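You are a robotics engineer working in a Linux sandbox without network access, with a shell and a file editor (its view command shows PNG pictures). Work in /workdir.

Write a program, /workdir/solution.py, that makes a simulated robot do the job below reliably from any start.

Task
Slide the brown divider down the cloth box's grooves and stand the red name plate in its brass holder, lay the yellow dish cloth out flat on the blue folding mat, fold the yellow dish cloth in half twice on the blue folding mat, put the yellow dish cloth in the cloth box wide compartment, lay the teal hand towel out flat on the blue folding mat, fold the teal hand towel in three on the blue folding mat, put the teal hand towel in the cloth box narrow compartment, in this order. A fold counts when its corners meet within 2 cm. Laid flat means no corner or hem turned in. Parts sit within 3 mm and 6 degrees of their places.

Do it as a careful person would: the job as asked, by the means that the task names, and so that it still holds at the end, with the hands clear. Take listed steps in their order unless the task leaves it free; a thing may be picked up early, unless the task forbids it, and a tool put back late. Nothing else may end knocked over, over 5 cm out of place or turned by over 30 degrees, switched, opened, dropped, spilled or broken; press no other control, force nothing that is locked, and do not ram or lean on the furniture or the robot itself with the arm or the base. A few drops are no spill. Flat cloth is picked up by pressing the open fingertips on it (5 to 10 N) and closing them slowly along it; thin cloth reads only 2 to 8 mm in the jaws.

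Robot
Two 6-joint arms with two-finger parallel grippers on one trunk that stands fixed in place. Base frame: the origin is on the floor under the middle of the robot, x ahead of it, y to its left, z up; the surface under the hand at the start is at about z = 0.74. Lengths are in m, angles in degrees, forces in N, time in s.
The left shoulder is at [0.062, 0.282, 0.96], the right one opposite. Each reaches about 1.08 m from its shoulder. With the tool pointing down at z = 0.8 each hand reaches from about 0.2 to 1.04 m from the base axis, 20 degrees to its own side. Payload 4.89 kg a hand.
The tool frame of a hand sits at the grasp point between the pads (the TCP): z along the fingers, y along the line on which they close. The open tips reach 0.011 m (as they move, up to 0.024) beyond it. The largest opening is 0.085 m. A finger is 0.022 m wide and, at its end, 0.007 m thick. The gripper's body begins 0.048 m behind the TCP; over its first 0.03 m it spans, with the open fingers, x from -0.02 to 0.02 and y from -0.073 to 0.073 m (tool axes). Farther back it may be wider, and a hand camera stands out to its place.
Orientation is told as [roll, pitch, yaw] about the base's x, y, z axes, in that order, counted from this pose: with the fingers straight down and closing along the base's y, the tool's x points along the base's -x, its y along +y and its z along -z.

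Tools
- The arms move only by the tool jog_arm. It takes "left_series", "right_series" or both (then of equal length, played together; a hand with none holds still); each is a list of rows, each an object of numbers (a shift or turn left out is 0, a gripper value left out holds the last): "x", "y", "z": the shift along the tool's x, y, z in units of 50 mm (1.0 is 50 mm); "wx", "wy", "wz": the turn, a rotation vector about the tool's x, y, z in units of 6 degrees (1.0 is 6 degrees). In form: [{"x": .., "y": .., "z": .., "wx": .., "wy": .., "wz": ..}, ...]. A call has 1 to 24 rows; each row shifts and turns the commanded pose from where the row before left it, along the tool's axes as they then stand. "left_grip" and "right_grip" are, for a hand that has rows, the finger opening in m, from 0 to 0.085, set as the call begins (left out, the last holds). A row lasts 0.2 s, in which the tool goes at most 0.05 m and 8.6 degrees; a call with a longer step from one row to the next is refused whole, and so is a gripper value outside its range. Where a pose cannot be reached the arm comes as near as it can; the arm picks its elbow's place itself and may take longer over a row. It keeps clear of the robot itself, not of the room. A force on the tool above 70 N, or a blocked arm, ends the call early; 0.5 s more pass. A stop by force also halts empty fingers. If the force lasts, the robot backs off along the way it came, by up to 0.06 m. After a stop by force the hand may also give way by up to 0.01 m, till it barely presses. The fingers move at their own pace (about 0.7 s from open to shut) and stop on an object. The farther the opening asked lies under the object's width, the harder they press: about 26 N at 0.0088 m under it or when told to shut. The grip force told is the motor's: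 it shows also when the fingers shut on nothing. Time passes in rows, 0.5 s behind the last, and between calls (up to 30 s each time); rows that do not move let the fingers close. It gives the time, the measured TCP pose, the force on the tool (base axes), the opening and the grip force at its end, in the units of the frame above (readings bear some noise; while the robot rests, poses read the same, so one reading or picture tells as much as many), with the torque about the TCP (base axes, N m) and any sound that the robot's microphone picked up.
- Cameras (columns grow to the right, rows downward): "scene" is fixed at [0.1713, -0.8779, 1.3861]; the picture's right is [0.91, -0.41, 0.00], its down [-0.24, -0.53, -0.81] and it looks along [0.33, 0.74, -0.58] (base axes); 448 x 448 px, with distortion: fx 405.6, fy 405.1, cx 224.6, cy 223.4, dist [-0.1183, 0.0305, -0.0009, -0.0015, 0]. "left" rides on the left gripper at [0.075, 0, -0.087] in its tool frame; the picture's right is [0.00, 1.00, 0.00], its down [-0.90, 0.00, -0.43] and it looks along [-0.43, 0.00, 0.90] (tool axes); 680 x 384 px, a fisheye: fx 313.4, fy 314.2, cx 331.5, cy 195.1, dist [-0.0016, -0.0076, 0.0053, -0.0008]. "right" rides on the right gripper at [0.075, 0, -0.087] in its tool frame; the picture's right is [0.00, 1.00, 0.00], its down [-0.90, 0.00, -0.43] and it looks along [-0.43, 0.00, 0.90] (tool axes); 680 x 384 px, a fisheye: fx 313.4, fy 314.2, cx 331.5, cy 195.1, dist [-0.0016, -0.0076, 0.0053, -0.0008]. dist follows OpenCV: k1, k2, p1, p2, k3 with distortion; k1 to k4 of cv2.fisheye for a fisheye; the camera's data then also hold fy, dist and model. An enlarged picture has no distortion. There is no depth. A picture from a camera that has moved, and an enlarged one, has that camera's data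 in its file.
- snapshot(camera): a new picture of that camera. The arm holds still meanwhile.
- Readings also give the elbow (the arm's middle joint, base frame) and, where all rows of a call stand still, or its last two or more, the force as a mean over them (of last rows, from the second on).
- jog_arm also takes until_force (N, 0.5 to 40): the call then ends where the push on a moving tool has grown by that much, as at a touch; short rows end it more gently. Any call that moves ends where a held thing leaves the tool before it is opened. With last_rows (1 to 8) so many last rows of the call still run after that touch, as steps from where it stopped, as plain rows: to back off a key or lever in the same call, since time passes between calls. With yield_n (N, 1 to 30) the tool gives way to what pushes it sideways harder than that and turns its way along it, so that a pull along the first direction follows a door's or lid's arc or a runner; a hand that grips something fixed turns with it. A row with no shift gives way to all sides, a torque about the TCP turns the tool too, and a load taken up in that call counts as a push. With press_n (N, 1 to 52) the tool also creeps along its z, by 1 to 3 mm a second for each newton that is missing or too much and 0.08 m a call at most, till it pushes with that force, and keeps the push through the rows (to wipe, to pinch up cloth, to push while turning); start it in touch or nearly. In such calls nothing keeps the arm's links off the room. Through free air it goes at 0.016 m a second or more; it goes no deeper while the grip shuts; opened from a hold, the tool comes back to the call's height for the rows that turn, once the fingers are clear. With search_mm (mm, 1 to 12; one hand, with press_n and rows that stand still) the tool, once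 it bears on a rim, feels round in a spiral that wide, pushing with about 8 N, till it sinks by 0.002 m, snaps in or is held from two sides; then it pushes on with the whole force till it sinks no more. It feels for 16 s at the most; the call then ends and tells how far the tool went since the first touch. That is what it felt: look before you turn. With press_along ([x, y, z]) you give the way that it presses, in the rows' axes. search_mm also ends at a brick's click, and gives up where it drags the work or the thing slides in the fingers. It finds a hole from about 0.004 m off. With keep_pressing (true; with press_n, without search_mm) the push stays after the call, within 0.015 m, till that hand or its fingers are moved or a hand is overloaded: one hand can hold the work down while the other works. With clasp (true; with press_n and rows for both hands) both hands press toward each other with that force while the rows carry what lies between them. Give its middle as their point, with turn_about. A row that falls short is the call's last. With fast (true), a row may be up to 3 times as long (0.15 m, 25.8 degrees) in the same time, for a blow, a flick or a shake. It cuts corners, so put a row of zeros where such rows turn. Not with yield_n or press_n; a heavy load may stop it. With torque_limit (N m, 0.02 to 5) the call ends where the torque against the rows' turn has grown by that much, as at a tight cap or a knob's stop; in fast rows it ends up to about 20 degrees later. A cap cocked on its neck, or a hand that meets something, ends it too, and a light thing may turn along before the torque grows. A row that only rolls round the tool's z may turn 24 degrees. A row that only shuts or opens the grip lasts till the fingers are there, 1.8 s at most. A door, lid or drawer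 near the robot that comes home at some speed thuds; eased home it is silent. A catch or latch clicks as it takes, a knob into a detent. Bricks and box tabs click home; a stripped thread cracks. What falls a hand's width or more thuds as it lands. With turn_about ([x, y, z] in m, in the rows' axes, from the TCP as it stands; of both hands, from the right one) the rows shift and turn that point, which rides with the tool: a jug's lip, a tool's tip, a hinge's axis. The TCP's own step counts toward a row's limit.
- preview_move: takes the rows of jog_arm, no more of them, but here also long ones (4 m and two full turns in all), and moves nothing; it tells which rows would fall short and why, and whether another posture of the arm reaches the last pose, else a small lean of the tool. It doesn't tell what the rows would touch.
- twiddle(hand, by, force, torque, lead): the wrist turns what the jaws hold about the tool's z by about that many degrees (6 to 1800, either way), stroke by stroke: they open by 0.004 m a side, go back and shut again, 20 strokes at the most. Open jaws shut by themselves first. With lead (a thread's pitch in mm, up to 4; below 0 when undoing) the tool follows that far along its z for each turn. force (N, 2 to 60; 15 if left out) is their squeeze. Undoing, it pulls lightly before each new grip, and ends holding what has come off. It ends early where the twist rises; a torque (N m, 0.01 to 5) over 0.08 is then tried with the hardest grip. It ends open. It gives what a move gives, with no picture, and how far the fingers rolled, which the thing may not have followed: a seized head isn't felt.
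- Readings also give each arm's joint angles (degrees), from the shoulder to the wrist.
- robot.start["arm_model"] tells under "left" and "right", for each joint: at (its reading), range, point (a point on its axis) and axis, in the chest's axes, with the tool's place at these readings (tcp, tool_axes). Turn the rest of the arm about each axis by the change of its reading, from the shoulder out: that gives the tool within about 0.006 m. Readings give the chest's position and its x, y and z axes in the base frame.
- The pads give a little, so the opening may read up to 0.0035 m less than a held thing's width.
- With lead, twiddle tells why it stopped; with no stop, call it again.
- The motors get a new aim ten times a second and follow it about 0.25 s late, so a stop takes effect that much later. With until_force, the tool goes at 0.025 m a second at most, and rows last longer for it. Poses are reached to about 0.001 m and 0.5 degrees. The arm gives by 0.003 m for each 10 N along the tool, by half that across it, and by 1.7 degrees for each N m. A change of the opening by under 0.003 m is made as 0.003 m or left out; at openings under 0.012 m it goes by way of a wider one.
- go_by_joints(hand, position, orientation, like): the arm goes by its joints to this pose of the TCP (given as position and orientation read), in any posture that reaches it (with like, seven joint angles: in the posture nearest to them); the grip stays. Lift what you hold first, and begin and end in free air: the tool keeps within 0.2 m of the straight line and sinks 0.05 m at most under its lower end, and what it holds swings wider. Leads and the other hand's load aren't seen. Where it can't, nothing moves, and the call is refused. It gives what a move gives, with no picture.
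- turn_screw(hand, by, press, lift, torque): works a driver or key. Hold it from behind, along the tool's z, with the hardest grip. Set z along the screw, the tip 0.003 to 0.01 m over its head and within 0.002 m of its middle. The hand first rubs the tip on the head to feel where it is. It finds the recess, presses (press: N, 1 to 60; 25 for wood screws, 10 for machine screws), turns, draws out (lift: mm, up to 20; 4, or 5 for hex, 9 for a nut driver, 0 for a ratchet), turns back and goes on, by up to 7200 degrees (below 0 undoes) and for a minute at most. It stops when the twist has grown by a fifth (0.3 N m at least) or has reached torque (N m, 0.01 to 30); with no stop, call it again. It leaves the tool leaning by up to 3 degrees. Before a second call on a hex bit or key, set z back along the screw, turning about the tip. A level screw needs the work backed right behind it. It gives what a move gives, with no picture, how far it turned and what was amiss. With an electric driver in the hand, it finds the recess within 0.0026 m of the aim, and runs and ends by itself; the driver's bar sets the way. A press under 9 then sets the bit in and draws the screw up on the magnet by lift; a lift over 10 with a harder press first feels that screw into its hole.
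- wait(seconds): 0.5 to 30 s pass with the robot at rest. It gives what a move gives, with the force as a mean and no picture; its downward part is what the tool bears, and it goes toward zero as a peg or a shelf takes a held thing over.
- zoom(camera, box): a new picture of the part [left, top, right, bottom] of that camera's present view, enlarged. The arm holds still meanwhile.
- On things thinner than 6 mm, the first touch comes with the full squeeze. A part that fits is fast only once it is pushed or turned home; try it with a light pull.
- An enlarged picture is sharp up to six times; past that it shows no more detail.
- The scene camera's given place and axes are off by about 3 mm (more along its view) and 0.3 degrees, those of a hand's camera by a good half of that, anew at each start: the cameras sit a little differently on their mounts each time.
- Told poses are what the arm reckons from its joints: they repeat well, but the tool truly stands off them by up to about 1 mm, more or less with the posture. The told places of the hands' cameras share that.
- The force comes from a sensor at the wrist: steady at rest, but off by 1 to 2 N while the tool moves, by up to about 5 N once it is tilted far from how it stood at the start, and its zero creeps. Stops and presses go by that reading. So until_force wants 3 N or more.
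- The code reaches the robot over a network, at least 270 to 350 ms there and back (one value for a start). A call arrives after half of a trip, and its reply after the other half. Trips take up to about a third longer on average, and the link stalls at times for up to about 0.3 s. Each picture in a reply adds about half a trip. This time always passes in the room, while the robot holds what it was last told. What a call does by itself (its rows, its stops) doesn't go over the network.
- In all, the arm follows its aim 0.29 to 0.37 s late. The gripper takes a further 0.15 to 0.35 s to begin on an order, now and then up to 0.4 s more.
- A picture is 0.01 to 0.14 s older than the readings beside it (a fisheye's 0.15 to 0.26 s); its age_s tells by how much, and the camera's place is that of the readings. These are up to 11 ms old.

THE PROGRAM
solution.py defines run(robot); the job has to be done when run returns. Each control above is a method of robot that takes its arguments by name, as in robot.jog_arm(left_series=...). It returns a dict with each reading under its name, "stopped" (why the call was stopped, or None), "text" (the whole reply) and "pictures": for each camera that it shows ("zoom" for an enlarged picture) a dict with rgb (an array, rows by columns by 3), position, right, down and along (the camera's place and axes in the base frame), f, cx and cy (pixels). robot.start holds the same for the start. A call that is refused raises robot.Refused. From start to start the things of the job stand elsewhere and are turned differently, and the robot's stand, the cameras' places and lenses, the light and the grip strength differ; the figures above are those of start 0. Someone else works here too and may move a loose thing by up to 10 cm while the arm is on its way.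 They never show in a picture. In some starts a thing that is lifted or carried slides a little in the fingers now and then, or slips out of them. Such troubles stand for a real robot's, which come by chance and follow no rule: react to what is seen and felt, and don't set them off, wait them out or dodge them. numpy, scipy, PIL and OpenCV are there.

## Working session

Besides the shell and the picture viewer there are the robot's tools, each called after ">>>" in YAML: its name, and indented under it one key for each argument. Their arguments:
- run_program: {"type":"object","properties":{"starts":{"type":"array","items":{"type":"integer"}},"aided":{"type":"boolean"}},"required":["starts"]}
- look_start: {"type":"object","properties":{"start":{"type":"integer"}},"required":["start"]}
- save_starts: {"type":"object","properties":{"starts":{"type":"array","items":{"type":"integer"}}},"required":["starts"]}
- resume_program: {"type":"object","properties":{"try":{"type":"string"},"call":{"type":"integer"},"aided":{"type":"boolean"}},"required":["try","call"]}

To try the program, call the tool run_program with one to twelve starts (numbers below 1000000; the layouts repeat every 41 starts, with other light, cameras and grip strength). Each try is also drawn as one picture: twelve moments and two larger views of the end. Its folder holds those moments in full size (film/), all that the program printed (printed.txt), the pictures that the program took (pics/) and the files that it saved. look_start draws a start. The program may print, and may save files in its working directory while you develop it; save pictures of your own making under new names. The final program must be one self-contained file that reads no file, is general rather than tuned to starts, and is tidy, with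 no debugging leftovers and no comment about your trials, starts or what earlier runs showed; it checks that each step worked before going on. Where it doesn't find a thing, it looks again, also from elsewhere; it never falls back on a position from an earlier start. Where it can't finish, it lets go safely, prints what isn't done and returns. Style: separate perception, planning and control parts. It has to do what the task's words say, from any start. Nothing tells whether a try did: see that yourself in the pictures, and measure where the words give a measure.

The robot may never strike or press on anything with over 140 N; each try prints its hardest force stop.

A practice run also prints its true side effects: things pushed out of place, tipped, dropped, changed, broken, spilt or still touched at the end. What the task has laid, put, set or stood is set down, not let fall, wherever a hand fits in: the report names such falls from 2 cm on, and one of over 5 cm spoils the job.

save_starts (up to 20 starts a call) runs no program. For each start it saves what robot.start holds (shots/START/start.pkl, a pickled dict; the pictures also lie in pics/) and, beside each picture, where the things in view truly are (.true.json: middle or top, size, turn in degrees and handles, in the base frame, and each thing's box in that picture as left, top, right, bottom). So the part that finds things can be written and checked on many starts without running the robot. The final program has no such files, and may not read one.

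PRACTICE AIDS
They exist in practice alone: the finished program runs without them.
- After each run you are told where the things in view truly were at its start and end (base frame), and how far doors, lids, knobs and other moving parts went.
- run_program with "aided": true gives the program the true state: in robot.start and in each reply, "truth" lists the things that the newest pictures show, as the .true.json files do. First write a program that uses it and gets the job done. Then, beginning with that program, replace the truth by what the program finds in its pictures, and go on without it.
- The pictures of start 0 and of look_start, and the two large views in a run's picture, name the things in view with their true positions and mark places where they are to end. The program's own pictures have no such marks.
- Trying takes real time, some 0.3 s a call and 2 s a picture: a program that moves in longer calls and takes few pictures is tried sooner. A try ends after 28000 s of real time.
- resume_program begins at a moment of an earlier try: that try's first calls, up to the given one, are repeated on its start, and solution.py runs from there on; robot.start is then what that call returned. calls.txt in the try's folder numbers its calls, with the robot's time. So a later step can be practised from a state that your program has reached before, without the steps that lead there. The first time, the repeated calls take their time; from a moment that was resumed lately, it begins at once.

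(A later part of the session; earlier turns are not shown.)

```bash
cd /workdir && cat src/26_plan_cloth.py
```

```text
# =============================================================================
# Planning: cloth
# =============================================================================

LAYER = 0.0013                        # thickness of one layer of cloth
PINCH_OPENING, CLASP_OPENING, GATHERED = 0.048, 0.046, 0.013
CREASE_BITE, CREASE_ROLL = 0.022, 0.014
CORNER_INSET = FINGER_HALF_WIDTH + 0.005
CLASPED = 0.012                       # so much of a clasped hem is in the jaws
TIGHTENING = 0.022                    # a pleat is drawn so far past the hem, to set its lower crease
LAYING_LEAN = 25.0
LEAST_PINCH_GAP = 0.10
MOSTLY_OPEN = 0.66                    # share of the cloth's area


@dataclass
class Pinch:
    """The fingertips gather a ridge of cloth at `point` as they shut along `across`.

    In a one-sided pinch the inner finger, to which `across` points, stays where it is.
    """
    point: np.ndarray
    across: np.ndarray
    opening: float = PINCH_OPENING
    layers: int = 1
    one_sided: bool = False
    step: float = 0.0         # the outer fingertip stands so much lower than the inner one
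    roll: float = 0.0         # the pressing hand draws the top so far inward before it shuts

    @classmethod
    def at_edge(cls, edge, inward, bite, layers=1, roll=0.0):
        """The outer finger comes down beside the cloth and sweeps all layers up against the inner one."""
        return cls(edge + (bite + roll - 0.005) * inward, inward, bite + roll + 0.008, layers, True, 0.0007 * layers, roll=roll)

    @classmethod
    def on_line(cls, point, inward, bite):
        """Both fingers stand on the cloth and raise a ridge whose top is at that point."""
        return cls(point + (bite / 2 - 0.004) * inward, inward, bite + 0.002, one_sided=True)

    @property
    def yaw(self):
        return bearing(self.across) + 90.0

    @property
    def poses(self):
        """The hand as it hovers, lands, begins to shut and has gathered the cloth."""
        shut = replace(self.held(self.point, self.layers * LAYER), opening=GATHERED)
        opened = replace(shut, opening=self.opening)
        if self.one_sided:
            lean = -np.degrees(self.step / self.opening) * self.across
            opened = replace(opened.shifted((0.005 - self.opening / 2) * self.across), lean=lean)
            shut = replace(shut, lean=lean - 2.2 * self.across)
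        landed = opened.shifted(-self.roll * self.across)
        return [landed.shifted(z=0.005), landed, opened, shut]

    def touches(self, outline):
        """Whether an open finger would come down on what lies within the outline."""
        middle = self.poses[1].tip[:2]
        return outside(outline, [middle + way * (self.opening + FINGERTIP) / 2 * self.across for way in (1, -1)]).min() < 0.015

    def held(self, xy, height, turn=0.0):
        return Pose(at_height(xy, MAT_Z + height), self.yaw + turn)


def vertex_pinch(cloth, vertex, toward):
    """A pinch at a vertex, across the leg that points most nearly toward a place."""
    if not 68.0 < vertex.angle < 125.0:
        return Pinch.at_edge(vertex.point, vertex.inward, cloth.bite)
    way = int(np.argmax([leg @ (toward - vertex.point) for leg in vertex.legs]))
    inset = CORNER_INSET + 0.01 * ramp(vertex.angle, 88.0, 68.0)
    return Pinch.at_edge(vertex.point + inset * vertex.legs[way], left_of(vertex.legs[way]) * (1, -1)[way], cloth.bite)


def facing_offsets(sheet, side, inset):
    """For both ends of a side: the offset from its middle, and that of the place across from it on the opposite side."""
    return [(end * (sheet.lengths[side] / 2 - inset), -end * (sheet.lengths[side - 2] / 2 - inset)) for end in (-1, 1)]


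def opening_pairs(cloth, shape):
    """Pairs of pinches by which the lifted cloth should fall more open, as (merit, pinches)."""
    options = []
    count = len(shape.outline)
    for vertex, way in product(shape.vertices, (1, -1)):
        steps = shape.edge_end(vertex, way)
        end = (vertex.index + way * steps) % count
        rim = shape.rim.take(vertex.index + way * np.arange(min(steps, 80)), mode="wrap")
        hem = vertex.cornerness * (0.4 + 0.6 * ramp(np.median(rim), 0.014, 0.006))
        length = distance(vertex.point, shape.outline[end])
        if length > cloth.side + 0.015:
            continue
        mates = [v for v in shape.vertices if abs(wrap(v.index - end, period=count)) < 8]
        if mates:
            merit = hem * (1.0 + 2.0 * ramp(length, 0.1, cloth.side) + mates[0].cornerness)
            mate = vertex_pinch(cloth, mates[0], vertex.point)
        else:
            end = (end - way * 20) % count
            merit = hem * (1.0 + 2.0 * ramp(length - 0.02, 0.1, cloth.side))
            mate = Pinch.at_edge(shape.outline[end], shape.inward[end], cloth.bite)
        options.append((merit, [vertex_pinch(cloth, vertex, shape.outline[end]), mate]))
    for first, second in combinations(shape.vertices, 2):
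        length = distance(first.point, second.point)
        merit = sum(0.4 * v.cornerness + 0.15 * ramp(v.blunt, 0.005, 0.002) for v in (first, second))
        merit += 0.4 * ramp(length, 0.1, 0.3)
        if length < cloth.side + 0.015:
            merit += 1.2 * first.cornerness * second.cornerness
        options.append((merit, [vertex_pinch(cloth, first, second.point), vertex_pinch(cloth, second, first.point)]))
    return options


def hem_pairs(cloth, shape):
    """Pairs of pinches at the ends of each side of a cloth that lies mostly open, as (merit, pinches)."""
    corners = [min(shape.vertices, key=lambda v: distance(v.point, corner) - 0.03 * v.cornerness + 4 * v.blunt)
               for corner in shape.bounds.corners()]
    options = []
    for first, second in zip(corners, corners[1:] + corners[:1]):
        merit = 3.0 * ramp(distance(first.point, second.point), 0.7 * cloth.side, 0.97 * cloth.side)
        merit += first.cornerness + second.cornerness + 0.3 * abs(unit(first.point - second.point)[1])
        options.append((merit, [vertex_pinch(cloth, first, second.point), vertex_pinch(cloth, second, first.point)]))
    return options


def triangle_pairs(cloth, shape):
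    """For a cloth folded along a diagonal: an end of the fold, and the upper of the two corners opposite it."""
    first, second = max(combinations(shape.vertices, 2), key=lambda pair: distance(pair[0].point, pair[1].point))
    if distance(first.point, second.point) < 1.1 * cloth.side:
        return []
    options = []
    for apex, end in product(shape.vertices, (first, second)):
        if min(distance(apex.point, first.point), distance(apex.point, second.point)) > 0.6 * cloth.side:
            upper = Pinch(apex.point + (PINCH_OPENING / 2 + 0.016) * apex.inward, apex.inward, layers=2)
            options.append((4.5 * apex.cornerness, [upper, vertex_pinch(cloth, end, apex.point)]))
    return options


def lifting_options(cloth, shape, one_handed, keep_off):
    """Sets of one or two pinches to lift a cloth by and lay it down more open, the most promising first."""
    if shape.area > MOSTLY_OPEN * cloth.side ** 2:
        pairs = hem_pairs(cloth, shape)
    else:
        pairs = opening_pairs(cloth, shape) + triangle_pairs(cloth, shape)
    options = [(merit, pinches) for merit, pinches in pairs
               if distance(pinches[0].point, pinches[1].point) >= LEAST_PINCH_GAP and not one_handed]
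    options += [(0.5 * vertex.cornerness + 0.1 * ramp(vertex.blunt, 0.005, 0.002),
                 [Pinch.at_edge(vertex.point, vertex.inward, cloth.bite)]) for vertex in shape.vertices]
    return [pinches for _, pinches in sorted(options, key=lambda option: -option[0])
            if keep_off is None or not any(pinch.touches(keep_off) for pinch in pinches)]


def vault(pose, xy, z, lean=(0.0, 0.0)):
    """From the pose to a place, over a hump that keeps the held cloth slack."""
    goal = Pose(at_height(xy, z), pose.yaw, pose.lean + lean)
    return [pose.toward(goal, share).shifted(z=0.3 * distance(pose.tip[:2], xy)) for share in (0.36, 0.64)] + [goal]


def slipping_off(track, way):
    """The track, and after it the pose to which the slackened fingers slip off what they held."""
    return track + [track[-1].shifted(0.018 * way, 0.012)]


def uncurling_track(pose, way, goal):
    """Clasp the hem that stands up at the pose, take it back till it is bent the other way, and lay it on the goal."""
    clasp = [replace(pose, opening=CLASP_OPENING), replace(pose, opening=GATHERED)]
    bent = vault(pose, pose.tip[:2] - 0.075 * way, pose.tip[2] + 0.021, LAYING_LEAN * way)
    return slipping_off(clasp + bent + vault(bent[-1], goal - CLASPED * way, pose.tip[2] + 0.011), way)


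def landing_track(cloth, pose, way, onward=0.01):
    """Set a pinched hem down at the pose, then take the curl out of it and lay it that much farther on."""
    hem = pose.tip[:2] + cloth.bite * way
    return [pose] + uncurling_track(pose.shifted((cloth.bite / 2 - 0.003) * way, -0.001), way, hem + onward * way)


def dragging_track(cloth, pinch, site):
    """Let the cloth hang from one pinch, then draw it across the site with its hollow side up."""
    turn = wrap(site.yaw - 90.0 - bearing(pinch.across), period=180.0)
    way = direction(bearing(pinch.across) + turn)
    places = [(-0.19, 1.27 * cloth.side), (-0.19, 1.1 * cloth.side), (0.08, 0.03), (0.11, 0.005)]
    *drawn, last = (pinch.held(site.world([-0.03, 0.0]) + along * way, height, turn) for along, height in places)
    return pinch.poses + [pinch.held(pinch.point, 0.18)] + drawn + landing_track(cloth, last, way)


def hanging_tracks(cloth, pinches, site):
    """Lift the cloth by two pinches till it hangs over the site, the hands side by side."""
    line = pinches[0].point - pinches[1].point
    middle = pinches[1].point + line / 2
    turn = wrap(site.yaw + 90.0 - bearing(line), period=180.0)
    height = cloth.side + 0.02
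    tracks = []
    for pinch, sign in zip(pinches, (1, -1)):
        twist = turn + wrap(bearing(line) - pinch.yaw, period=180.0)
        track = pinch.poses
        for share, z in ((0.0, 0.08), (0.25, 0.2), (0.5, height), (0.75, height), (1.0, height)):
            xy = middle + share * (site.world([-0.03, 0.0]) - middle)
            xy = xy + sign * np.linalg.norm(line) / 2 * direction(bearing(line) + share * turn)
            track.append(pinch.held(xy, z, share * twist))
        tracks.append(track)
    return tracks


def laying_path(cloth, pinches, hanging, site):
    """From hanging taut between the hands, draw the cloth down onto the site, the way that turns it over."""
    line = pinches[0].point - pinches[1].point
    way = np.copysign(1.0, -line[1] * left_of(line) @ sum(pinch.across for pinch in pinches))
    gap = distance(hanging["left"].tip, hanging["right"].tip) - 0.003
    middle = max(0.0, gap / 2 - 0.135)
    end = cloth.side / 2 - cloth.bite - 0.005
    profile = [(end - cloth.side - 0.015, cloth.side), (end - cloth.side - 0.005, cloth.side - 0.05), (end - 0.03, 0.024), (end, 0.005)]
    tracks = []
    for hand in HANDS:
        *drawn, last = (replace(hanging[hand], tip=at_height(site.world([way * x, middle + SIDE[hand] * gap / 2]), MAT_Z + z),
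                                opening=0.0) for x, z in profile)
        track = drawn + landing_track(cloth, last, way * site.axes[0])
        tracks.append([within_reach(hand, pose, spare=0.008) for pose in track])
    return [dict(zip(HANDS, poses)) for poses in zip(*tracks)]


def turned_in_flaps(cloth, shape):
    """Where a nearly flat cloth falls short of its square, as (how far, place on its outline, way out), corners first."""
    square = shape.sheet.full_square(cloth.side)
    border = np.concatenate([np.linspace(start, end, 6)[:-1] for start, end in zip(square, np.roll(square, -1, axis=0))])
    flaps = []
    for count, point in enumerate(border):
        index = np.linalg.norm(shape.outline - point, axis=1).argmin()
        crease, corner = shape.outline[index], count % 5 == 0
        length, way = distance(point, crease), unit(point - crease)
        if length < 0.006 or way @ shape.inward[index] > 0.0:
            continue
        if corner:
            crease = crease + left_of(way) * np.clip(left_of(way) @ (square.mean(axis=0) - crease) / 14, -0.01, 0.01)
        flaps.append((length + corner, (length, crease, way)))
    return [flap for _, flap in sorted(flaps, key=lambda flap: -flap[0])]


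def smoothing_track(cloth, length, crease, way):
    """Lay down a flap that stands up at the cloth's edge."""
    border = crease + length * way
    clasp = Pose(at_height(border - max(length, cloth.bite / 2) * way, MAT_Z + 0.004), bearing(way) + 90.0)
    return uncurling_track(clasp, way, border)


def flipping(cloth, shape, side, layers):
    """Lay a side over the cloth onto the opposite one: a single layer by its corners, a doubled one by its middle."""
    sheet, tracks = shape.sheet, []
    for offset, far_offset in facing_offsets(sheet, side, 0.03) if layers == 1 else [(0.0, 0.0)]:
        hem, far = sheet.hem(side, offset), sheet.hem(side + 2, far_offset)
        pinch = Pinch.at_edge(sheet.edge(side, offset), sheet.inward(side), cloth.bite, layers)
        way = unit(far - hem)
        landing = far + (0.003 * (layers - 1) - cloth.bite) * way
        ground = max(layers * LAYER, shape.height_near(landing + cloth.bite / 2 * way) - 0.003)
        *over, last = vault(pinch.held(pinch.point, layers * LAYER), landing, MAT_Z + ground + layers * LAYER + 0.0035)
        tracks.append(pinch.poses + over + landing_track(cloth, last, way, onward=0.0))
    return tracks


def pleating(cloth, sheet, side):
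    """Lift the line a third in from a side and lay it on the opposite hem, which folds the cloth in three."""
    tracks = []
    for offset, far_offset in facing_offsets(sheet, side, 0.028):
        hem, far = sheet.hem(side, offset), sheet.hem(side + 2, far_offset)
        way = unit(far - hem)
        pinch = Pinch.on_line(hem + 0.308 * (far - hem), way, cloth.bite)
        over = vault(pinch.held(pinch.point, LAYER), far - cloth.bite / 2 * way, MAT_Z + 0.01, LAYING_LEAN * way)
        tracks.append(slipping_off(pinch.poses + over + [over[-1].shifted(TIGHTENING * way)], way))
    return tracks


def drawing_in(sheet, space):
    """Take a folded cloth by its last crease, and draw it round and in over the box's wall, trailing behind the hand."""
    side = sheet.side_facing(space.axes[0])
    pinch = Pinch.at_edge(sheet.edge(side), sheet.inward(side), CREASE_BITE, 4, CREASE_ROLL)
    wall, way = space.size[1] / 2, -space.axes[1]
    places = [(xy, 0.03) for xy in np.linspace(pinch.point, space.world([0.0, wall + 0.15]), 4)]
    places += [(space.world([0.0, y]), z) for y, z in ((wall + 0.09, 0.04), (wall + 0.03, 0.06), (wall - 0.03, 0.06),
                                                       (-0.05, 0.035), (-0.078, 0.013))]
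    track, tail = pinch.poses, pinch.point + 0.06 * pinch.across
    for xy, z in places:
        tail = xy + 0.06 * unit(tail - xy)
        track.append(pinch.held(xy, z, wrap(bearing(tail - xy) - bearing(pinch.across))))
    return [slipping_off(track[:-1] + [replace(track[-1], lean=LAYING_LEAN * way)], way)]


def lifting_in(sheet, space):
    """Take a pleated strip by its thick side, lift it, and draw it in crosswise over the wall, which keeps its layers together."""
    side, offsets = sheet.side_facing(space.axes[0]), (-0.088, 0.088)
    bite = float(np.clip(sheet.depth(side) - 0.053, 0.02, 0.028))
    pinches = [Pinch.at_edge(sheet.edge(side, offset), sheet.inward(side), bite, 3) for offset in offsets]
    turn = wrap(space.yaw - bearing(pinches[0].across), period=180.0)
    way = -direction(bearing(pinches[0].across) + turn)
    places = ((-0.07, 0.125), (-0.07, 0.085), (-0.03, 0.06), (0.004, 0.045), (0.023, 0.014))
    tracks = [pinch.poses + [pinch.held(pinch.point + 0.03 * pinch.across, 0.125)]
              + [pinch.held(space.world([0.0, 0.005]) + offset * left_of(way) + x * way, z, turn) for x, z in places]
              for pinch, offset in zip(pinches, offsets)]
    return [track + [replace(track[-1].shifted(-0.006 * way, 0.03), opening=0.026)] for track in tracks]


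def unfolding_pinches(shape, loose_way):
    """Pinches of the top layer of a folded cloth, near its corners; first the one that lies farthest that way."""
    pinches = []
    for corner in sorted(shape.sheet.corners, key=lambda corner: -corner @ loose_way):
        inward = unit(shape.centre - corner)
        pinches.append(Pinch(corner + 0.06 * inward, inward, layers=4 + round((shape.z - MAT_Z) / LAYER)))
    return pinches


def clearing_tracks(cloth, shape, site, goal, keep_off):
    """Tracks that each take the edge of a cloth away from the site, to the goal; the most urgent first."""
    depth = site.overhang(shape.outline)
    pinches = [Pinch.at_edge(shape.outline[k], shape.inward[k], cloth.bite) for k in np.argsort(depth)[::25]]
    return [pinch.poses + [pinch.held(xy, z) for xy, z in ((pinch.point, 0.1), ((pinch.point + goal) / 2, 0.15), (goal, 0.012), (goal, 0.04))]
            for pinch in pinches if not pinch.touches(keep_off)]
```

```bash
cd /workdir && cat src/32_cloth_hands.py
```

```text
PINCH_FORCE, CREEP_FORCE = 7.0, 5.0
SLACK = 0.016
ONE_PLY, TWO_PLIES, FOUR_PLIES = 0.0008, 0.0018, 0.0027       # the least that these read in the jaws


class ClothHands:
    """Pinching, carrying and releasing cloth."""

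    def __init__(self, rig):
        self.rig = rig

    def holding(self, hands, least=ONE_PLY):
        return all(least < self.rig.opening(hand) < GATHERED - 0.001 for hand in hands)

    def bear_down(self, hands, force):
        for rows in (5, 3, 3, 3):
            self.rig.hold(hands, rows=rows, press_n=force)
            if all(self.rig.force(hand)[2] > 0.6 * force for hand in hands):
                return

    def creep(self, poses, force, **options):
        """Go to the poses without ceasing to press on the cloth."""
        rig = self.rig
        rig.move({hand: pose.at(rig.pose(hand).tip[2]) for hand, pose in poses.items()}, speed=0.02, press_n=force, **options)

    def gather(self, start, end, steps, force):
        """Work the pressing fingers from one pose and opening to the other."""
        for share in np.linspace(0.0, 1.0, steps + 1)[1:]:
            self.creep({hand: pose.toward(end[hand], share) for hand, pose in start.items()}, force,
                       grip={hand: pose.opening + share * (end[hand].opening - pose.opening) for hand, pose in start.items()})

    def shut(self, hands):
        if self.rig.hold(hands, grip=0.0):
            self.rig.shift(hands, z=0.002, grip=0.0)

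    def pinch(self, path, least=ONE_PLY, force=CREEP_FORCE, dig=False):
        """Press the open fingers on the cloth and shut them slowly along it, as the path's first poses tell.

        Returns the rest of the path if each hand holds at least that much; else spreads the cloth out again.
        With `dig`, a hand that stays empty beside a full one tries once more, farther in.
        """
        rig, (hovering, landed, opened, shut, *onward) = self.rig, path
        if not rig.travel(hovering, grip={hand: pose.opening for hand, pose in opened.items()}):
            return None
        self.bear_down(opened, force)
        if any(distance(landed[hand].tip, opened[hand].tip) > 0.002 for hand in opened):
            self.creep(opened, force)
        self.gather(opened, shut, 4, force)
        self.shut(opened)
        empty = [hand for hand in opened if not self.holding([hand])]
        if dig and len(empty) == 1 and len(opened) == 2:
            self.dig(empty[0], opened[empty[0]], shut[empty[0]])
        if self.holding(opened, least):
            return onward
        self.gather(shut, opened, 2, CREEP_FORCE)
        return None

    def dig(self, hand, opened, shut):
        rig = self.rig
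        deeper = unit((shut.tip - opened.tip)[:2])
        rig.move({hand: replace(shut.shifted(0.006 * deeper, 0.008), lean=shut.lean - (shut.lean @ deeper) * deeper)})
        rig.hold([hand], grip=PINCH_OPENING)
        self.bear_down([hand], PINCH_FORCE)
        rig.hold([hand], grip=GATHERED, press_n=PINCH_FORCE)
        self.shut([hand])

    def carry(self, path, speed=0.2):
        """Follow the path; tells whether the cloth is still held at its end."""
        stopped = self.rig.move(*path, speed=speed)
        return not stopped and self.holding(path[0])

    def stretch(self, widest):
        """Draw the hands apart till the cloth between them is taut."""
        poses = {hand: self.rig.pose(hand) for hand in HANDS}
        line = (poses["left"].tip - poses["right"].tip)[:2]
        shift = unit(line) * max(widest - np.linalg.norm(line), 0.0) / 2
        self.rig.move({hand: pose.shifted(SIDE[hand] * shift) for hand, pose in poses.items()},
                      speed=0.025, until_force=3.0)
        return self.holding(HANDS)

    def release(self, hands, opening=0.03):
        self.rig.hold(hands, grip=opening)

    def lay(self, path, speed):
        """Carry the cloth along the path, taking it anew where the fingers open. Tells whether it got there."""
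        carried = list(takewhile(lambda poses: not any(pose.opening for pose in poses.values()), path[:-1]))
        if not (self.carry(carried[:1], speed) and self.carry(carried[1:], speed)):
            return False
        if len(carried) == len(path) - 1:
            self.slip_off(path[-1])
        else:
            self.release(path[0])
            self.uncurl(path[len(carried):], start=carried[-1])
        return True

    def uncurl(self, path, most=GATHERED, start=None):
        """Shut the hovering fingers on a standing hem, take it along the path and slip off it.

        A hand whose end of the hem has lain down by itself holds that end in place meanwhile.
        """
        rig, (clasp, _, *bending, laid, off) = self.rig, path
        rig.move(clasp, speed=0.04, grip=CLASP_OPENING, start=start)
        for opening in ((CLASP_OPENING + GATHERED) / 2, GATHERED):
            rig.hold(clasp, grip=opening)
        self.shut(clasp)
        empty = {hand: pose for hand, pose in clasp.items() if not ONE_PLY < rig.opening(hand) < most}
        if len(empty) < len(clasp):
            down, up = ({hand: pose.shifted(z=z) for hand, pose in empty.items()} for z in (-0.0035, 0.005))
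            rig.move(*({**poses, **down} for poses in (clasp, *bending)), {**laid, **up}, speed=0.12)
        self.slip_off({hand: replace(rig.pose(hand), tip=rig.pose(hand).tip + off[hand].tip - laid[hand].tip) for hand in clasp})

    def slip_off(self, poses):
        self.release(poses, SLACK)
        self.rig.move(poses, speed=0.06, grip={hand: max(pose.opening, SLACK) for hand, pose in poses.items()})

    def put_down(self, mat):
        """Lay whatever a hand still holds down on the mat."""
        rig = self.rig
        hands = [hand for hand in HANDS if self.holding([hand])]
        if not hands:
            return
        middle = np.mean([rig.pose(hand).tip[:2] for hand in hands], axis=0)
        shift = mat.world(np.clip(mat.local(middle), -0.06, 0.06)) - middle
        rig.travel({hand: within_reach(hand, replace(rig.pose(hand).shifted(shift).at(MAT_Z + 0.02), lean=np.zeros(2)))
                    for hand in hands})
        self.release(hands)
```

```bash
cd /workdir && cat src/16_cloth.py src/40_bench.py src/50_run.py
```

```text
# =============================================================================
# Perception: cloth
# =============================================================================

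@dataclass(frozen=True)
class Cloth:
    name: str
    side: float
    bite: float               # the least length that doubles up between the fingers
    sure_colour: object
    edge_colour: object
    colour_on_wood: object


DISH_CLOTH = Cloth("yellow dish cloth", 0.284, 0.0355, is_yellow, is_yellowish, is_deep_yellow)
HAND_TOWEL = Cloth("teal hand towel", 0.245, 0.0375, is_teal, is_tealish, is_tealish)


def cloth_mask(cloth, raster, image, box):
    """Where the cloth is in a top view; or None."""
    colours = chroma(image)
    possible = cloth.colour_on_wood(*colours) | (box.overhang(raster.xy) > 0.02)
    sure = cv2.morphologyEx(np.uint8(possible & cloth.sure_colour(*colours)), cv2.MORPH_CLOSE, raster.disc(0.003))
    core = raster.blob(sure, 0.008, 0.002)
    if core is None:
        return None
    near = cv2.dilate(np.uint8(core), raster.disc(0.014)) > 0
    return raster.blob(core | (near & possible & cloth.edge_colour(*colours)), 0.0015, 0.002)


def weave(image, mask):
    """The cloth's fine pattern at even contrast, zero off the cloth."""
    inside = np.float32(cv2.erode(np.uint8(mask), np.ones((5, 5), np.uint8)))

    def smooth(values, sigma):
        return cv2.GaussianBlur(values * inside, (0, 0), sigma) / (cv2.GaussianBlur(inside, (0, 0), sigma) + 1e-4)

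    shade = np.log(image.sum(axis=2) + 10.0)
    detail = smooth(shade, 0.9) - smooth(shade, 3.0)
    return inside * detail / np.sqrt(smooth(detail ** 2, 3.0) + 1e-7)


def height_map(raster, pictures, images, masks, z):
    """The cloth's height over the plane z at each cell of the first view, by a plane sweep."""
    weaves = [weave(image, mask) for image, mask in zip(images, masks)]
    heights = np.arange(-0.006, 0.062, 0.001)
    eye = pictures[0].position
    agreement = []
    for height in heights:
        total, squares = weaves[0].copy(), weaves[0] ** 2
        for picture, pattern in zip(pictures[1:], weaves[1:]):
            other = picture.position
            shrink, grow = 1 - height / (eye[2] - z), 1 / (1 - height / (other[2] - z))
            corner = other[:2] + (eye[:2] + (raster.origin - eye[:2]) * shrink - other[:2]) * grow
            row, column = (corner - raster.origin) / raster.step
            warp = np.array([[shrink * grow, 0, column], [0, shrink * grow, row]])
            moved = cv2.warpAffine(pattern, warp, raster.shape[::-1], flags=cv2.INTER_CUBIC | cv2.WARP_INVERSE_MAP)
            total += moved
            squares += moved ** 2
        agreement.append(cv2.GaussianBlur(total ** 2 - squares, (0, 0), 0.003 / raster.step))
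    best = cv2.medianBlur(np.uint8(np.argmax(agreement, axis=0)), 7)
    return np.where(masks[0], heights[best], 0.0)


@dataclass
class Vertex:
    """A point where the cloth's outline turns outward."""
    index: int                # along the outline
    point: np.ndarray
    legs: tuple               # the outline's directions from it, ahead and back
    angle: float
    blunt: float              # how far the tip is rounded off
    height: float             # of the cloth just behind it

    @property
    def inward(self):
        return unit(self.legs[0] + self.legs[1])

    @property
    def cornerness(self):
        """How much this looks like one of the cloth's own corners, lying free."""
        square = ramp(abs(self.angle - 90.0), 22.0, 8.0) * ramp(self.blunt, 0.004, 0.002)
        return square * (0.35 + 0.65 * ramp(self.height, 0.016, 0.007))


class ClothShape:
    """A cloth as it lies: outline, heights and the vertices of the outline."""

    def __init__(self, raster, mask, heights, eye, z):
        self.raster, self.mask, self.heights, self.z = raster, mask, heights, z
        self.seen = raster.outline(mask)
        ahead = np.roll(self.seen, -4, axis=0) - np.roll(self.seen, 4, axis=0)
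        self.inward = left_of(ahead.T).T / np.linalg.norm(ahead, axis=1, keepdims=True).clip(1e-9)
        rim = raster.read(heights, self.seen + 0.005 * self.inward)
        self.rim = ndimage.median_filter(rim, 11, mode="wrap")
        parallax = 1 - ndimage.gaussian_filter1d(self.rim.clip(0), 4, mode="wrap") / (eye[2] - z)
        self.outline = eye[:2] + (self.seen - eye[:2]) * parallax[:, None]
        self.area = cv2.contourArea(np.float32(self.outline))
        self.centre = raster.xy[mask].mean(axis=0)
        self.bounds, self.sheet = Rect.around(self.outline), Sheet(self.outline)
        self.turn = self._turning(10)
        peaks = (self.turn == ndimage.maximum_filter1d(self.turn, 25, mode="wrap")) & (self.turn > 28.0)
        self.vertices = [self._vertex(index) for index in np.flatnonzero(peaks)]

    def _turning(self, span):
        """Degrees by which the outline turns at each point, outward vertices positive."""
        before = self.seen - np.roll(self.seen, span, axis=0)
        after = np.roll(self.seen, -span, axis=0) - self.seen
        return np.degrees(np.arctan2(np.sum(left_of(before.T).T * after, axis=1), np.sum(before * after, axis=1)))

    def _vertex(self, index):
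        legs = []
        for way in (1, -1):
            points = self.seen.take(index + way * np.arange(4, 24), axis=0, mode="wrap")
            legs.append((points.mean(axis=0), unit(points[10:].mean(axis=0) - points[:10].mean(axis=0))))
        (_, ahead), (_, back) = legs
        apex = crossing(*legs)
        behind = self.mask & (np.linalg.norm(self.raster.xy - self.seen[index], axis=-1) < 0.03)
        return Vertex(index, self.outline[index], (ahead, back), abs(wrap(bearing(back) - bearing(ahead))),
                      float(np.linalg.norm(self.seen - apex, axis=1).min()),
                      float(np.percentile(self.heights[behind], 70)))

    def height_near(self, xy):
        return float(np.percentile(self.raster.read(self.heights, xy + 0.008 * direction(np.arange(0.0, 360.0, 30.0)).T), 75))

    def edge_end(self, vertex, way):
        """Steps from a vertex to where the outline next kinks, in or out."""
        turn = self.turn.take(vertex.index + way * np.arange(len(self.seen) // 2), mode="wrap")
        kinks = np.flatnonzero((turn[15:] > 28.0) | (turn[15:] < -22.0)) + 15
        if not len(kinks):
            return len(turn)
        return int(kinks[0] + np.argmax(np.sign(turn[kinks[0]]) * turn[kinks[0]:kinks[0] + 14]))


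class Sheet:
    """The four straight sides that best fit an outline. Side k runs from corner k to corner k + 1."""

    def __init__(self, outline):
        self.outline = outline
        bounds = Rect.around(outline)
        self.corners = bounds.corners()
        for _ in range(2):
            lines = [self._line(side, 0.4 * bounds.size.min()) for side in range(4)]
            self.corners = np.array([crossing(lines[k - 1], lines[k]) for k in range(4)])
        self.centre = self.corners.mean(axis=0)
        self.lengths = np.linalg.norm(np.roll(self.corners, -1, axis=0) - self.corners, axis=1)

    def ends(self, side):
        return self.corners[side % 4], self.corners[(side + 1) % 4]

    def inward(self, side):
        start, end = self.ends(side)
        return left_of(unit(end - start))

    def depth(self, side):
        """How far it is from a side to the opposite one."""
        return (self.lengths[side % 4 - 1] + self.lengths[(side + 1) % 4]) / 2

    def side_facing(self, way):
        return min(range(4), key=lambda side: self.inward(side) @ way)

    def edge(self, side, offset=0.0):
        """Where the outline runs at a side, that far along from the side's middle."""
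        middle, inward = np.mean(self.ends(side), axis=0), self.inward(side)
        aside = np.abs((self.outline - middle) @ left_of(inward) + offset)
        beside = self.outline[aside < aside.min() + 0.006]
        return middle - offset * left_of(inward) + np.min((beside - middle) @ inward) * inward

    def hem(self, side, offset):
        """Where that point of the outline would lie if the hem were pressed flat."""
        edge, inward = self.edge(side, offset), self.inward(side)
        return edge - max(0.0, (edge - self.corners[side % 4]) @ inward - 0.0015) * inward

    def _line(self, side, band):
        start, end = self.ends(side)
        share = (self.outline - start) @ (end - start) / max(distance(start, end) ** 2, 1e-9)
        points = self.outline[(np.abs(share - 0.5) < 0.42) & ((self.outline - start) @ self.inward(side) < band)]
        if len(points) < 5:
            return start, end - start
        line = cv2.fitLine(np.float32(1000 * points), cv2.DIST_HUBER, 0, 0.01, 0.001).ravel()
        return line[2:] / 1000.0, line[:2]

    def full_square(self, side):
        """The corners of the square of that size which holds the outline and runs along most of it."""
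        def misfit(square):
            outside = square.overhang(self.outline[::4])
            return np.mean(np.log1p((outside / 0.0015) ** 2) + outside.clip(0) / 0.001)

        squares = [Rect(self.corners[k] + side / 2 * np.sign((self.centre - self.corners[k]) @ axes.T) @ axes,
                        np.array([side, side]), bearing(axes[0]))
                   for k in range(4) for axes in (np.array([self.inward(j), left_of(self.inward(j))]) for j in (k - 1, k))]
        best = min(squares, key=misfit)
        x, y, yaw = minimize(lambda p: misfit(Rect(best.centre + p[:2] / 200, best.size, best.yaw + p[2])), np.zeros(3),
                             method="Powell").x
        return Rect(best.centre + np.array([x, y]) / 200, best.size, best.yaw + yaw).corners()

    @property
    def corner_dents(self):
        return outside(self.outline, self.corners)

    @property
    def side_dents(self):
        return np.array([outside(self.outline, np.linspace(*self.ends(side), 31)[3:-3]).max() for side in range(4)])


def fold_misfit(cloth, shape, parts):
    """How far the outline is from that of the cloth folded into so many parts along and across."""
    sheet = shape.sheet
    long = int(np.argmax([sheet.depth(1), sheet.depth(0)]))
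    wanted = np.roll(np.tile(cloth.side / np.array(parts), 2), long)
    return max(np.abs(sheet.lengths - wanted).max(), sheet.side_dents.max())


def measure_cloth(cloth, pictures, region, z, box):
    """The ClothShape in a region seen from several places; or None if the views do not agree on it."""
    coarse = Raster(region, 0.002)
    found = cloth_mask(cloth, coarse, coarse.view(pictures[0], z), box)
    if found is None:
        return None
    raster = Raster(coarse.xy[found], 0.0007, margin=0.025)
    images = [raster.view(picture, z) for picture in pictures]
    masks = [cloth_mask(cloth, raster, image, box) for image in images]
    if any(mask is None or np.mean(mask[masks[0]]) < 0.8 for mask in masks):
        return None
    return ClothShape(raster, masks[0], height_map(raster, pictures, images, masks, z), pictures[0].position, z)


def spot_cloth(cloth, picture, mat, box):
    """The rough outline of a cloth anywhere on the table; or None."""
    raster = Raster(table_top(mat).corners(0.01), 0.002)
    mask = cloth_mask(cloth, raster, raster.view(picture, MAT_Z + 0.005), box)
    return None if mask is None else raster.outline(mask, 0.005)

# =============================================================================
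# The job
# =============================================================================


class Bench:
    """What is known of the work place, and looking for things on it."""

    def __init__(self, rig):
        self.rig = rig
        self.mat = self.box = self.overview = None
        self.fitted = []

    def search(self, name, likely, spot, height=0.52, back=0.02):
        """Look from one place after another till `spot` finds the thing in a hand's picture."""
        for hand, pose in lookouts(likely, self.rig.obstacles, height, back):
            self.rig.travel({hand: pose})
            self.overview = self.rig.snapshot(hand)
            found = spot(self.overview)
            if found is not None:
                return found
        raise StepFailed(f"the {name} is not to be seen")

    def survey(self):
        """Find the mat and tune both hand cameras by its colour and its edges."""
        rig = self.rig
        self.mat = self.search("blue folding mat", (0.5, 0.0), spot_mat, height=0.56)
        rig.parking = {hand: parking_pose(hand, self.mat) for hand in HANDS}
        rig.obstacles = room_obstacles(self.mat)
        pictures = {hand: [] for hand in HANDS}
        for poses in calibration_poses(self.mat):
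            rig.travel(poses)
            for hand in HANDS:
                pictures[hand].append(rig.snapshot(hand))
        for hand in HANDS:
            rig.cast[hand] = colour_cast(pictures[hand][1], self.mat)
            balanced = [Picture(picture.data, rig.cast[hand]) for picture in pictures[hand]]
            rig.mount[hand], self.mat = mounting_error(balanced, self.mat)

    def find_box(self):
        rig = self.rig

        def measure(picture):
            rough = spot_box(picture, self.mat)
            if rough is None:
                return None
            rig.travel({FITTING_HAND: overhead_viewpoint(FITTING_HAND, at_height(rough.centre, TABLE_Z), 0.5, rig.obstacles)})
            return measure_box(rig.close_up(FITTING_HAND, at_height(rough.corners(0.03), BOX_RIM_Z)), rough)

        beside_mat = self.mat.world([0.0, -(MAT_SIZE[1] + BOX_SIZE[1]) / 2])
        self.box = self.search("cloth box", beside_mat if self.box is None else self.box.centre, measure)
        rig.obstacles = room_obstacles(self.mat) + box_obstacles(self.box, self.fitted)
        return self.box

    def close_ups(self, hand, points, spread):
        """Enlarged pictures, from three sides, of what lies within the points."""
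        pictures = []
        for view in stereo_viewpoints(hand, points[:, :2], points[:, 2].mean(), self.rig.obstacles, spread):
            self.rig.travel({hand: view})
            pictures.append(self.rig.close_up(hand, points))
        return pictures

    def find_part(self, part, likely):
        """Where a part stands or lies."""
        def measure(picture):
            rough = spot_part(part, picture, self.mat)
            if rough is None:
                return None
            region = Rect.around(rough).corners(0.035)
            hand = FITTING_HAND if self.mat.local(rough)[:, 1].mean() < 0.12 else OTHER[FITTING_HAND]
            points = np.vstack([at_height(region, TABLE_Z), at_height(region, TABLE_Z + 0.06)])
            return measure_part(part, self.close_ups(hand, points, 0.45), part.seat(self.box))

        return set_upright(self.search(part.name, likely, measure, height=0.42, back=0.2))

    def find_cloth(self, cloth, likely):
        """How a cloth lies; measured anew if it reaches beyond the place where it was spotted."""
        def measure(picture):
            outline = spot_cloth(cloth, picture, self.mat, self.box)
            for _ in range(0 if outline is None else 3):
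                region = Rect((outline.min(axis=0) + outline.max(axis=0)) / 2, np.ptp(outline, axis=0) + 0.04, 0.0)
                z = BOX_FLOOR_Z if self.box.overhang(region.centre) < 0.0 else MAT_Z
                pictures = self.close_ups(nearer_hand(region.centre), at_height(region.corners(), z + 0.005), 0.2)
                shape = measure_cloth(cloth, pictures, region.corners(0.03), z, self.box)
                if shape is None or region.overhang(shape.seen).max() < -0.005:
                    return shape
                outline = shape.seen
            return None

        return self.search(cloth.name, likely, measure)

def withdraw(bench):
    """Set down whatever is still held, and take the hands clear."""
    if bench.mat is not None:
        ClothHands(bench.rig).put_down(bench.mat)
    bench.rig.travel({}, grip=WIDE_OPEN)


def run(robot):
    bench = Bench(Rig(robot))
    steps = [("sliding the brown divider down its grooves", lambda: PartJob(bench, DIVIDER).fit()),
             ("standing the red name plate in its holder", lambda: PartJob(bench, NAME_PLATE).fit()),
             ("folding and stowing the yellow dish cloth", lambda: DishClothJob(bench, waiting=HAND_TOWEL).finish()),
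             ("folding and stowing the teal hand towel", lambda: HandTowelJob(bench).finish())]
    try:
        bench.survey()
        while steps:
            steps[0][1]()
            print("Done:", steps.pop(0)[0])
    except (StepFailed, robot.Refused) as trouble:
        print(f"Stopped: {trouble}. Not done: " + "; ".join(name for name, _ in steps))
    try:
        withdraw(bench)
    except robot.Refused as trouble:
        print(f"The hands could not be taken clear: {trouble}")
```

```bash
cd /workdir && cat src/30_control.py dev/one.py dev/full.py dev/b.sh dev/build.sh dev/keys.py; ls dev
```

```text
# =============================================================================
# Control
# =============================================================================

ROW_SECONDS, ROW_SHIFT, ROW_TURN, ROWS_PER_CALL = 0.2, 0.05, 6.0, 24


class Rig:
    """The robot's calls, in terms of poses and pictures."""

    def __init__(self, robot):
        self.robot = robot
        self.readings = dict(robot.start)
        self.cast = {hand: np.zeros(2) for hand in HANDS}
        self.mount = {hand: np.zeros(6) for hand in HANDS}
        self.lens = {}
        self.parking = {hand: self.pose(hand) for hand in HANDS}
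        self.obstacles = []

    def _call(self, control, **arguments):
        reply = getattr(self.robot, control)(**arguments)
        self.readings.update(reply)
        return reply

    def pose(self, hand):
        turn = Rotation.from_euler("xyz", self.readings[hand + "_orientation"], degrees=True)
        pose = Pose.from_tool(np.array(self.readings[hand + "_position"], float), turn.as_matrix() @ TOOL_DOWN)
        return replace(pose, yaw=wrap(pose.yaw, around=arm_plane(hand, pose)[0]), opening=self.opening(hand))

    def opening(self, hand):
        return self.readings[hand + "_opening"]

    def force(self, hand):
        return np.array(self.readings[hand + "_ft_force"], float)

    def steady_torque(self, hand):
        self.hold([hand], rows=2)
        return np.array(self.readings[hand + "_ft_torque"], float)

    def snapshot(self, hand):
        self.lens[hand] = self._call("snapshot", camera=hand)["pictures"][hand]
        return Picture(self.lens[hand], self.cast[hand], self.mount[hand])

    def close_up(self, hand, points):
        """An enlarged picture of the part of the view that holds the points."""
        if hand not in self.lens:
            self.snapshot(hand)
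        pose = self.pose(hand)
        cos, sin = direction(CAMERA_TILT)
        right, down, along = np.array([[0, 1, 0], [-cos, 0, -sin], [-sin, 0, cos]]) @ pose.axes.T
        camera = Picture({**self.lens[hand], "position": pose.tcp + pose.axes @ CAMERA_MOUNT,
                          "right": right, "down": down, "along": along})
        pixels = camera.project(points)
        size = np.array(camera.rgb.shape[1::-1])
        low = np.clip(np.floor(pixels.min(axis=0)), 0, size - 40)
        high = np.clip(np.ceil(pixels.max(axis=0)), low + 40, size)
        reply = self._call("zoom", camera=hand, box=[int(v) for v in (*low, *high)])
        return Picture(reply["pictures"]["zoom"], self.cast[hand], self.mount[hand])

    @staticmethod
    def _rows(poses):
        rows = []
        for before, after in zip(poses, poses[1:]):
            shift = before.axes.T @ (after.tcp - before.tcp) / ROW_SHIFT
            turn = Rotation.from_matrix(before.axes.T @ after.axes).as_rotvec(degrees=True) / ROW_TURN
            rows.append(dict(zip(("x", "y", "z", "wx", "wy", "wz"), map(float, (*shift, *turn)))))
        return rows

    @staticmethod
    def _steps(start, waypoints, speed):
        """The waypoints cut into steps of one row each, all hands in time with each other."""
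        steps = []
        for goal in waypoints:
            count = 0
            for hand in goal:
                turn = np.hypot(goal[hand].yaw - start[hand].yaw, distance(goal[hand].lean, start[hand].lean))
                way = max(distance(goal[hand].tip, start[hand].tip), distance(goal[hand].tcp, start[hand].tcp))
                count = max(count, int(np.ceil(way / (speed * ROW_SECONDS) - 0.02)), int(np.ceil(turn / 7.5 - 0.02)))
            steps += [{hand: start[hand].toward(goal[hand], k / count) for hand in goal} for k in range(1, count + 1)]
            start = goal
        return steps or [start]

    def move(self, *waypoints, speed=0.23, grip=None, start=None, **options):
        """Go through waypoints, each {hand: Pose}. Tells why the robot stopped early, if it did.

        `start` is where the hands were last sent, for when something pushes them off it.
        """
        hands = list(waypoints[0])
        setbacks = 0
        while waypoints:
            start = start or {hand: self.pose(hand) for hand in hands}
            steps = self._steps(start, waypoints, speed)
            now = steps[:ROWS_PER_CALL]
            series = {hand: self._rows([start[hand]] + [step[hand] for step in now]) for hand in hands}
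            stopped = self._jog(series, grip, options)
            if stopped:
                return stopped
            done = len(now)
            if not options and self.miss(now[-1]) > 0.012:
                setbacks += 1
                if setbacks > 2:
                    return "the arm fell short"
                done = min(range(done), key=lambda k: self.miss(now[k]))
            waypoints, start = steps[done:], None
        return None

    def miss(self, goals):
        return max((distance(self.pose(hand).tip, goal.tip) for hand, goal in goals.items()), default=0.0)

    def hold(self, hands, rows=1, grip=None, **options):
        """Stand still for some rows, to work the fingers or to press."""
        return self._jog({hand: [{"z": 0.0}] * rows for hand in hands}, grip, options) if hands else None

    def _jog(self, series, grip, options):
        arguments = {hand + "_series": rows for hand, rows in series.items()}
        if grip is not None:
            grips = grip if isinstance(grip, dict) else dict.fromkeys(series, grip)
            arguments.update({hand + "_grip": float(opening) for hand, opening in grips.items()})
        return self._call("jog_arm", **arguments, **options)["stopped"]

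    def shift(self, hands, xy=(0.0, 0.0), z=0.0, **options):
        return self.move({hand: self.pose(hand).shifted(xy, z) for hand in hands}, **options)

    def travel(self, goals, clear=TABLE_Z + 0.11, **options):
        """Go to the goals, parking a hand that has none. Tells whether the hands arrived."""
        starts = {hand: self.pose(hand) for hand in HANDS}
        if hand_gap(goals) < 0.5 * HAND_CLEARANCE:
            return False
        waypoints = route(starts, {**self.parking, **goals}, clear, self.obstacles)
        if "grip" in options and any(pose.tip[2] < TABLE_Z + 0.05 for pose in starts.values()):
            self.move(waypoints.pop(0))
        self.move(*waypoints, **options)
        return self.miss(goals) < 0.006

    def touch_down(self, hand, goal, force):
        """Go slowly toward the goal till the hand bears on something. Tells how far short of the goal it stays."""
        way = unit(goal.tip - self.pose(hand).tip)
        self.move({hand: goal}, speed=0.02, until_force=force)
        return (goal.tip - self.pose(hand).tip) @ way


# one cloth per start; stops at a clock limit
class Timeout(Exception): pass
_lk=ClothJob.look
def _lk2(self,*a):
    _lk(self,*a)
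    if self.shape.area<0.7*self.cloth.side**2 and self.shape.sheet.side_dents.max()<0.012: side(self.rig,at_height(self.shape.centre,0.75),0.15)
ClothJob.look=_lk2
_ll=ClothJob.lift_and_lay
def _ll2(self,*a):
    if self.rig.readings['clock']>LIMIT: raise Timeout()
    return _ll(self,*a)
ClothJob.lift_and_lay=_ll2
_uf=ClothJob.unfold
def _uf2(self):
    if self.rig.readings['clock']>LIMIT-100: raise Timeout()
    _uf(self)
ClothJob.unfold=_uf2
MODE=['']
@guarded
def run(robot):
    rig=Rig(robot);bench=Bench(rig);bench.survey()
    d=robot.start['pictures']['scene'];k=d['position'][0]*1e4+1e3*d['f']
    mode=MODE[0]=KEYS[min(KEYS,key=lambda q:abs(q-k))];print('Done: fold mode',mode)
    if mode[0]=='D': PartJob(bench,DIVIDER).fit()
    bench.find_box()
    J=DishClothJob(bench,HAND_TOWEL) if mode[0]=='Y' else HandTowelJob(bench,DISH_CLOTH)
    WATCH[0]=J.cloth.name
    try: J.finish();_b.print('DONE')
    except (StepFailed,Timeout) as e: _b.print('FAILED',e)
ClothJob.finish=_fin2
run=guarded(run)
#!/bin/bash
cd /workdir; dev/build.sh dev/hook.py dev/rec.py dev/common.py "$@"
#!/bin/bash
# usage: build.sh [dev tails...]  -> solution.py ; also dev/lib.py
cd /workdir
cat src/*.py > dev/lib.py
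if [ $# -eq 0 ]; then cp dev/lib.py solution.py; else cat dev/lib.py dev/log.py "$@" > solution.py; fi
python3 -m py_compile solution.py && echo built; date
import sys,pickle
st=[a.split(':') for a in sys.argv[2:]]
open('/workdir/dev/_keys.py','w').write('KEYS=%r\nLIMIT=%s\n'%({round(pickle.load(open(f'/workdir/shots/{s}/start.pkl','rb'))['pictures']['scene']['position'][0]*1e4+1e3*pickle.load(open(f'/workdir/shots/{s}/start.pkl','rb'))['pictures']['scene']['f']):m for s,m in st},sys.argv[1]))
print([int(s) for s,m in st])
_keys.py
arch.py
b.sh
base.py
big.py
build.sh
cam.py
cl.py
common.py
corners.py
cstat.py
drape2.py
drape3.py
dry.py
e1.py
e2.py
e3.py
e4.py
ed.py
ev.py
f2log.py
fds.py
feas.py
feas2.py
feas3.py
feas4.py
feas5.py
ffe.py
flip2.py
flipfn.py
full.py
fv.py
hook.py
jl.py
keys.py
lab.py
lib.py
log.py
looks.py
looks2.py
mesh.py
miss.py
mont.py
one.py
op.py
pinches.py
pleats.py
r0.py
r1.py
r2.py
r3.py
r4.py
rec.py
rect.py
rt.py
see.sh
shotm.py
shots.py
show.sh
shuts.py
src_v1
src_v2
src_v3
src_v4
src_v5
src_v6
stack.py
stowby.py
sumlog.py
t10.py
t11.py
t12.py
t13.py
t14.py
t15.py
t16.py
t17.py
t18.py
t19.py
t2.py
t20.py
t21.py
t22.py
t23.py
t24.py
t25.py
t26.py
t27.py
t28.py
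t29.py
t3.py
t30.py
t31.py
t32.py
t33.py
t34.py
t35.py
t36.py
t37.py
t38.py
t4.py
t5.py
t6.py
t7.py
t8.py
t9.py
t_flat.py
tab.py
tex1.py
var1.py
```

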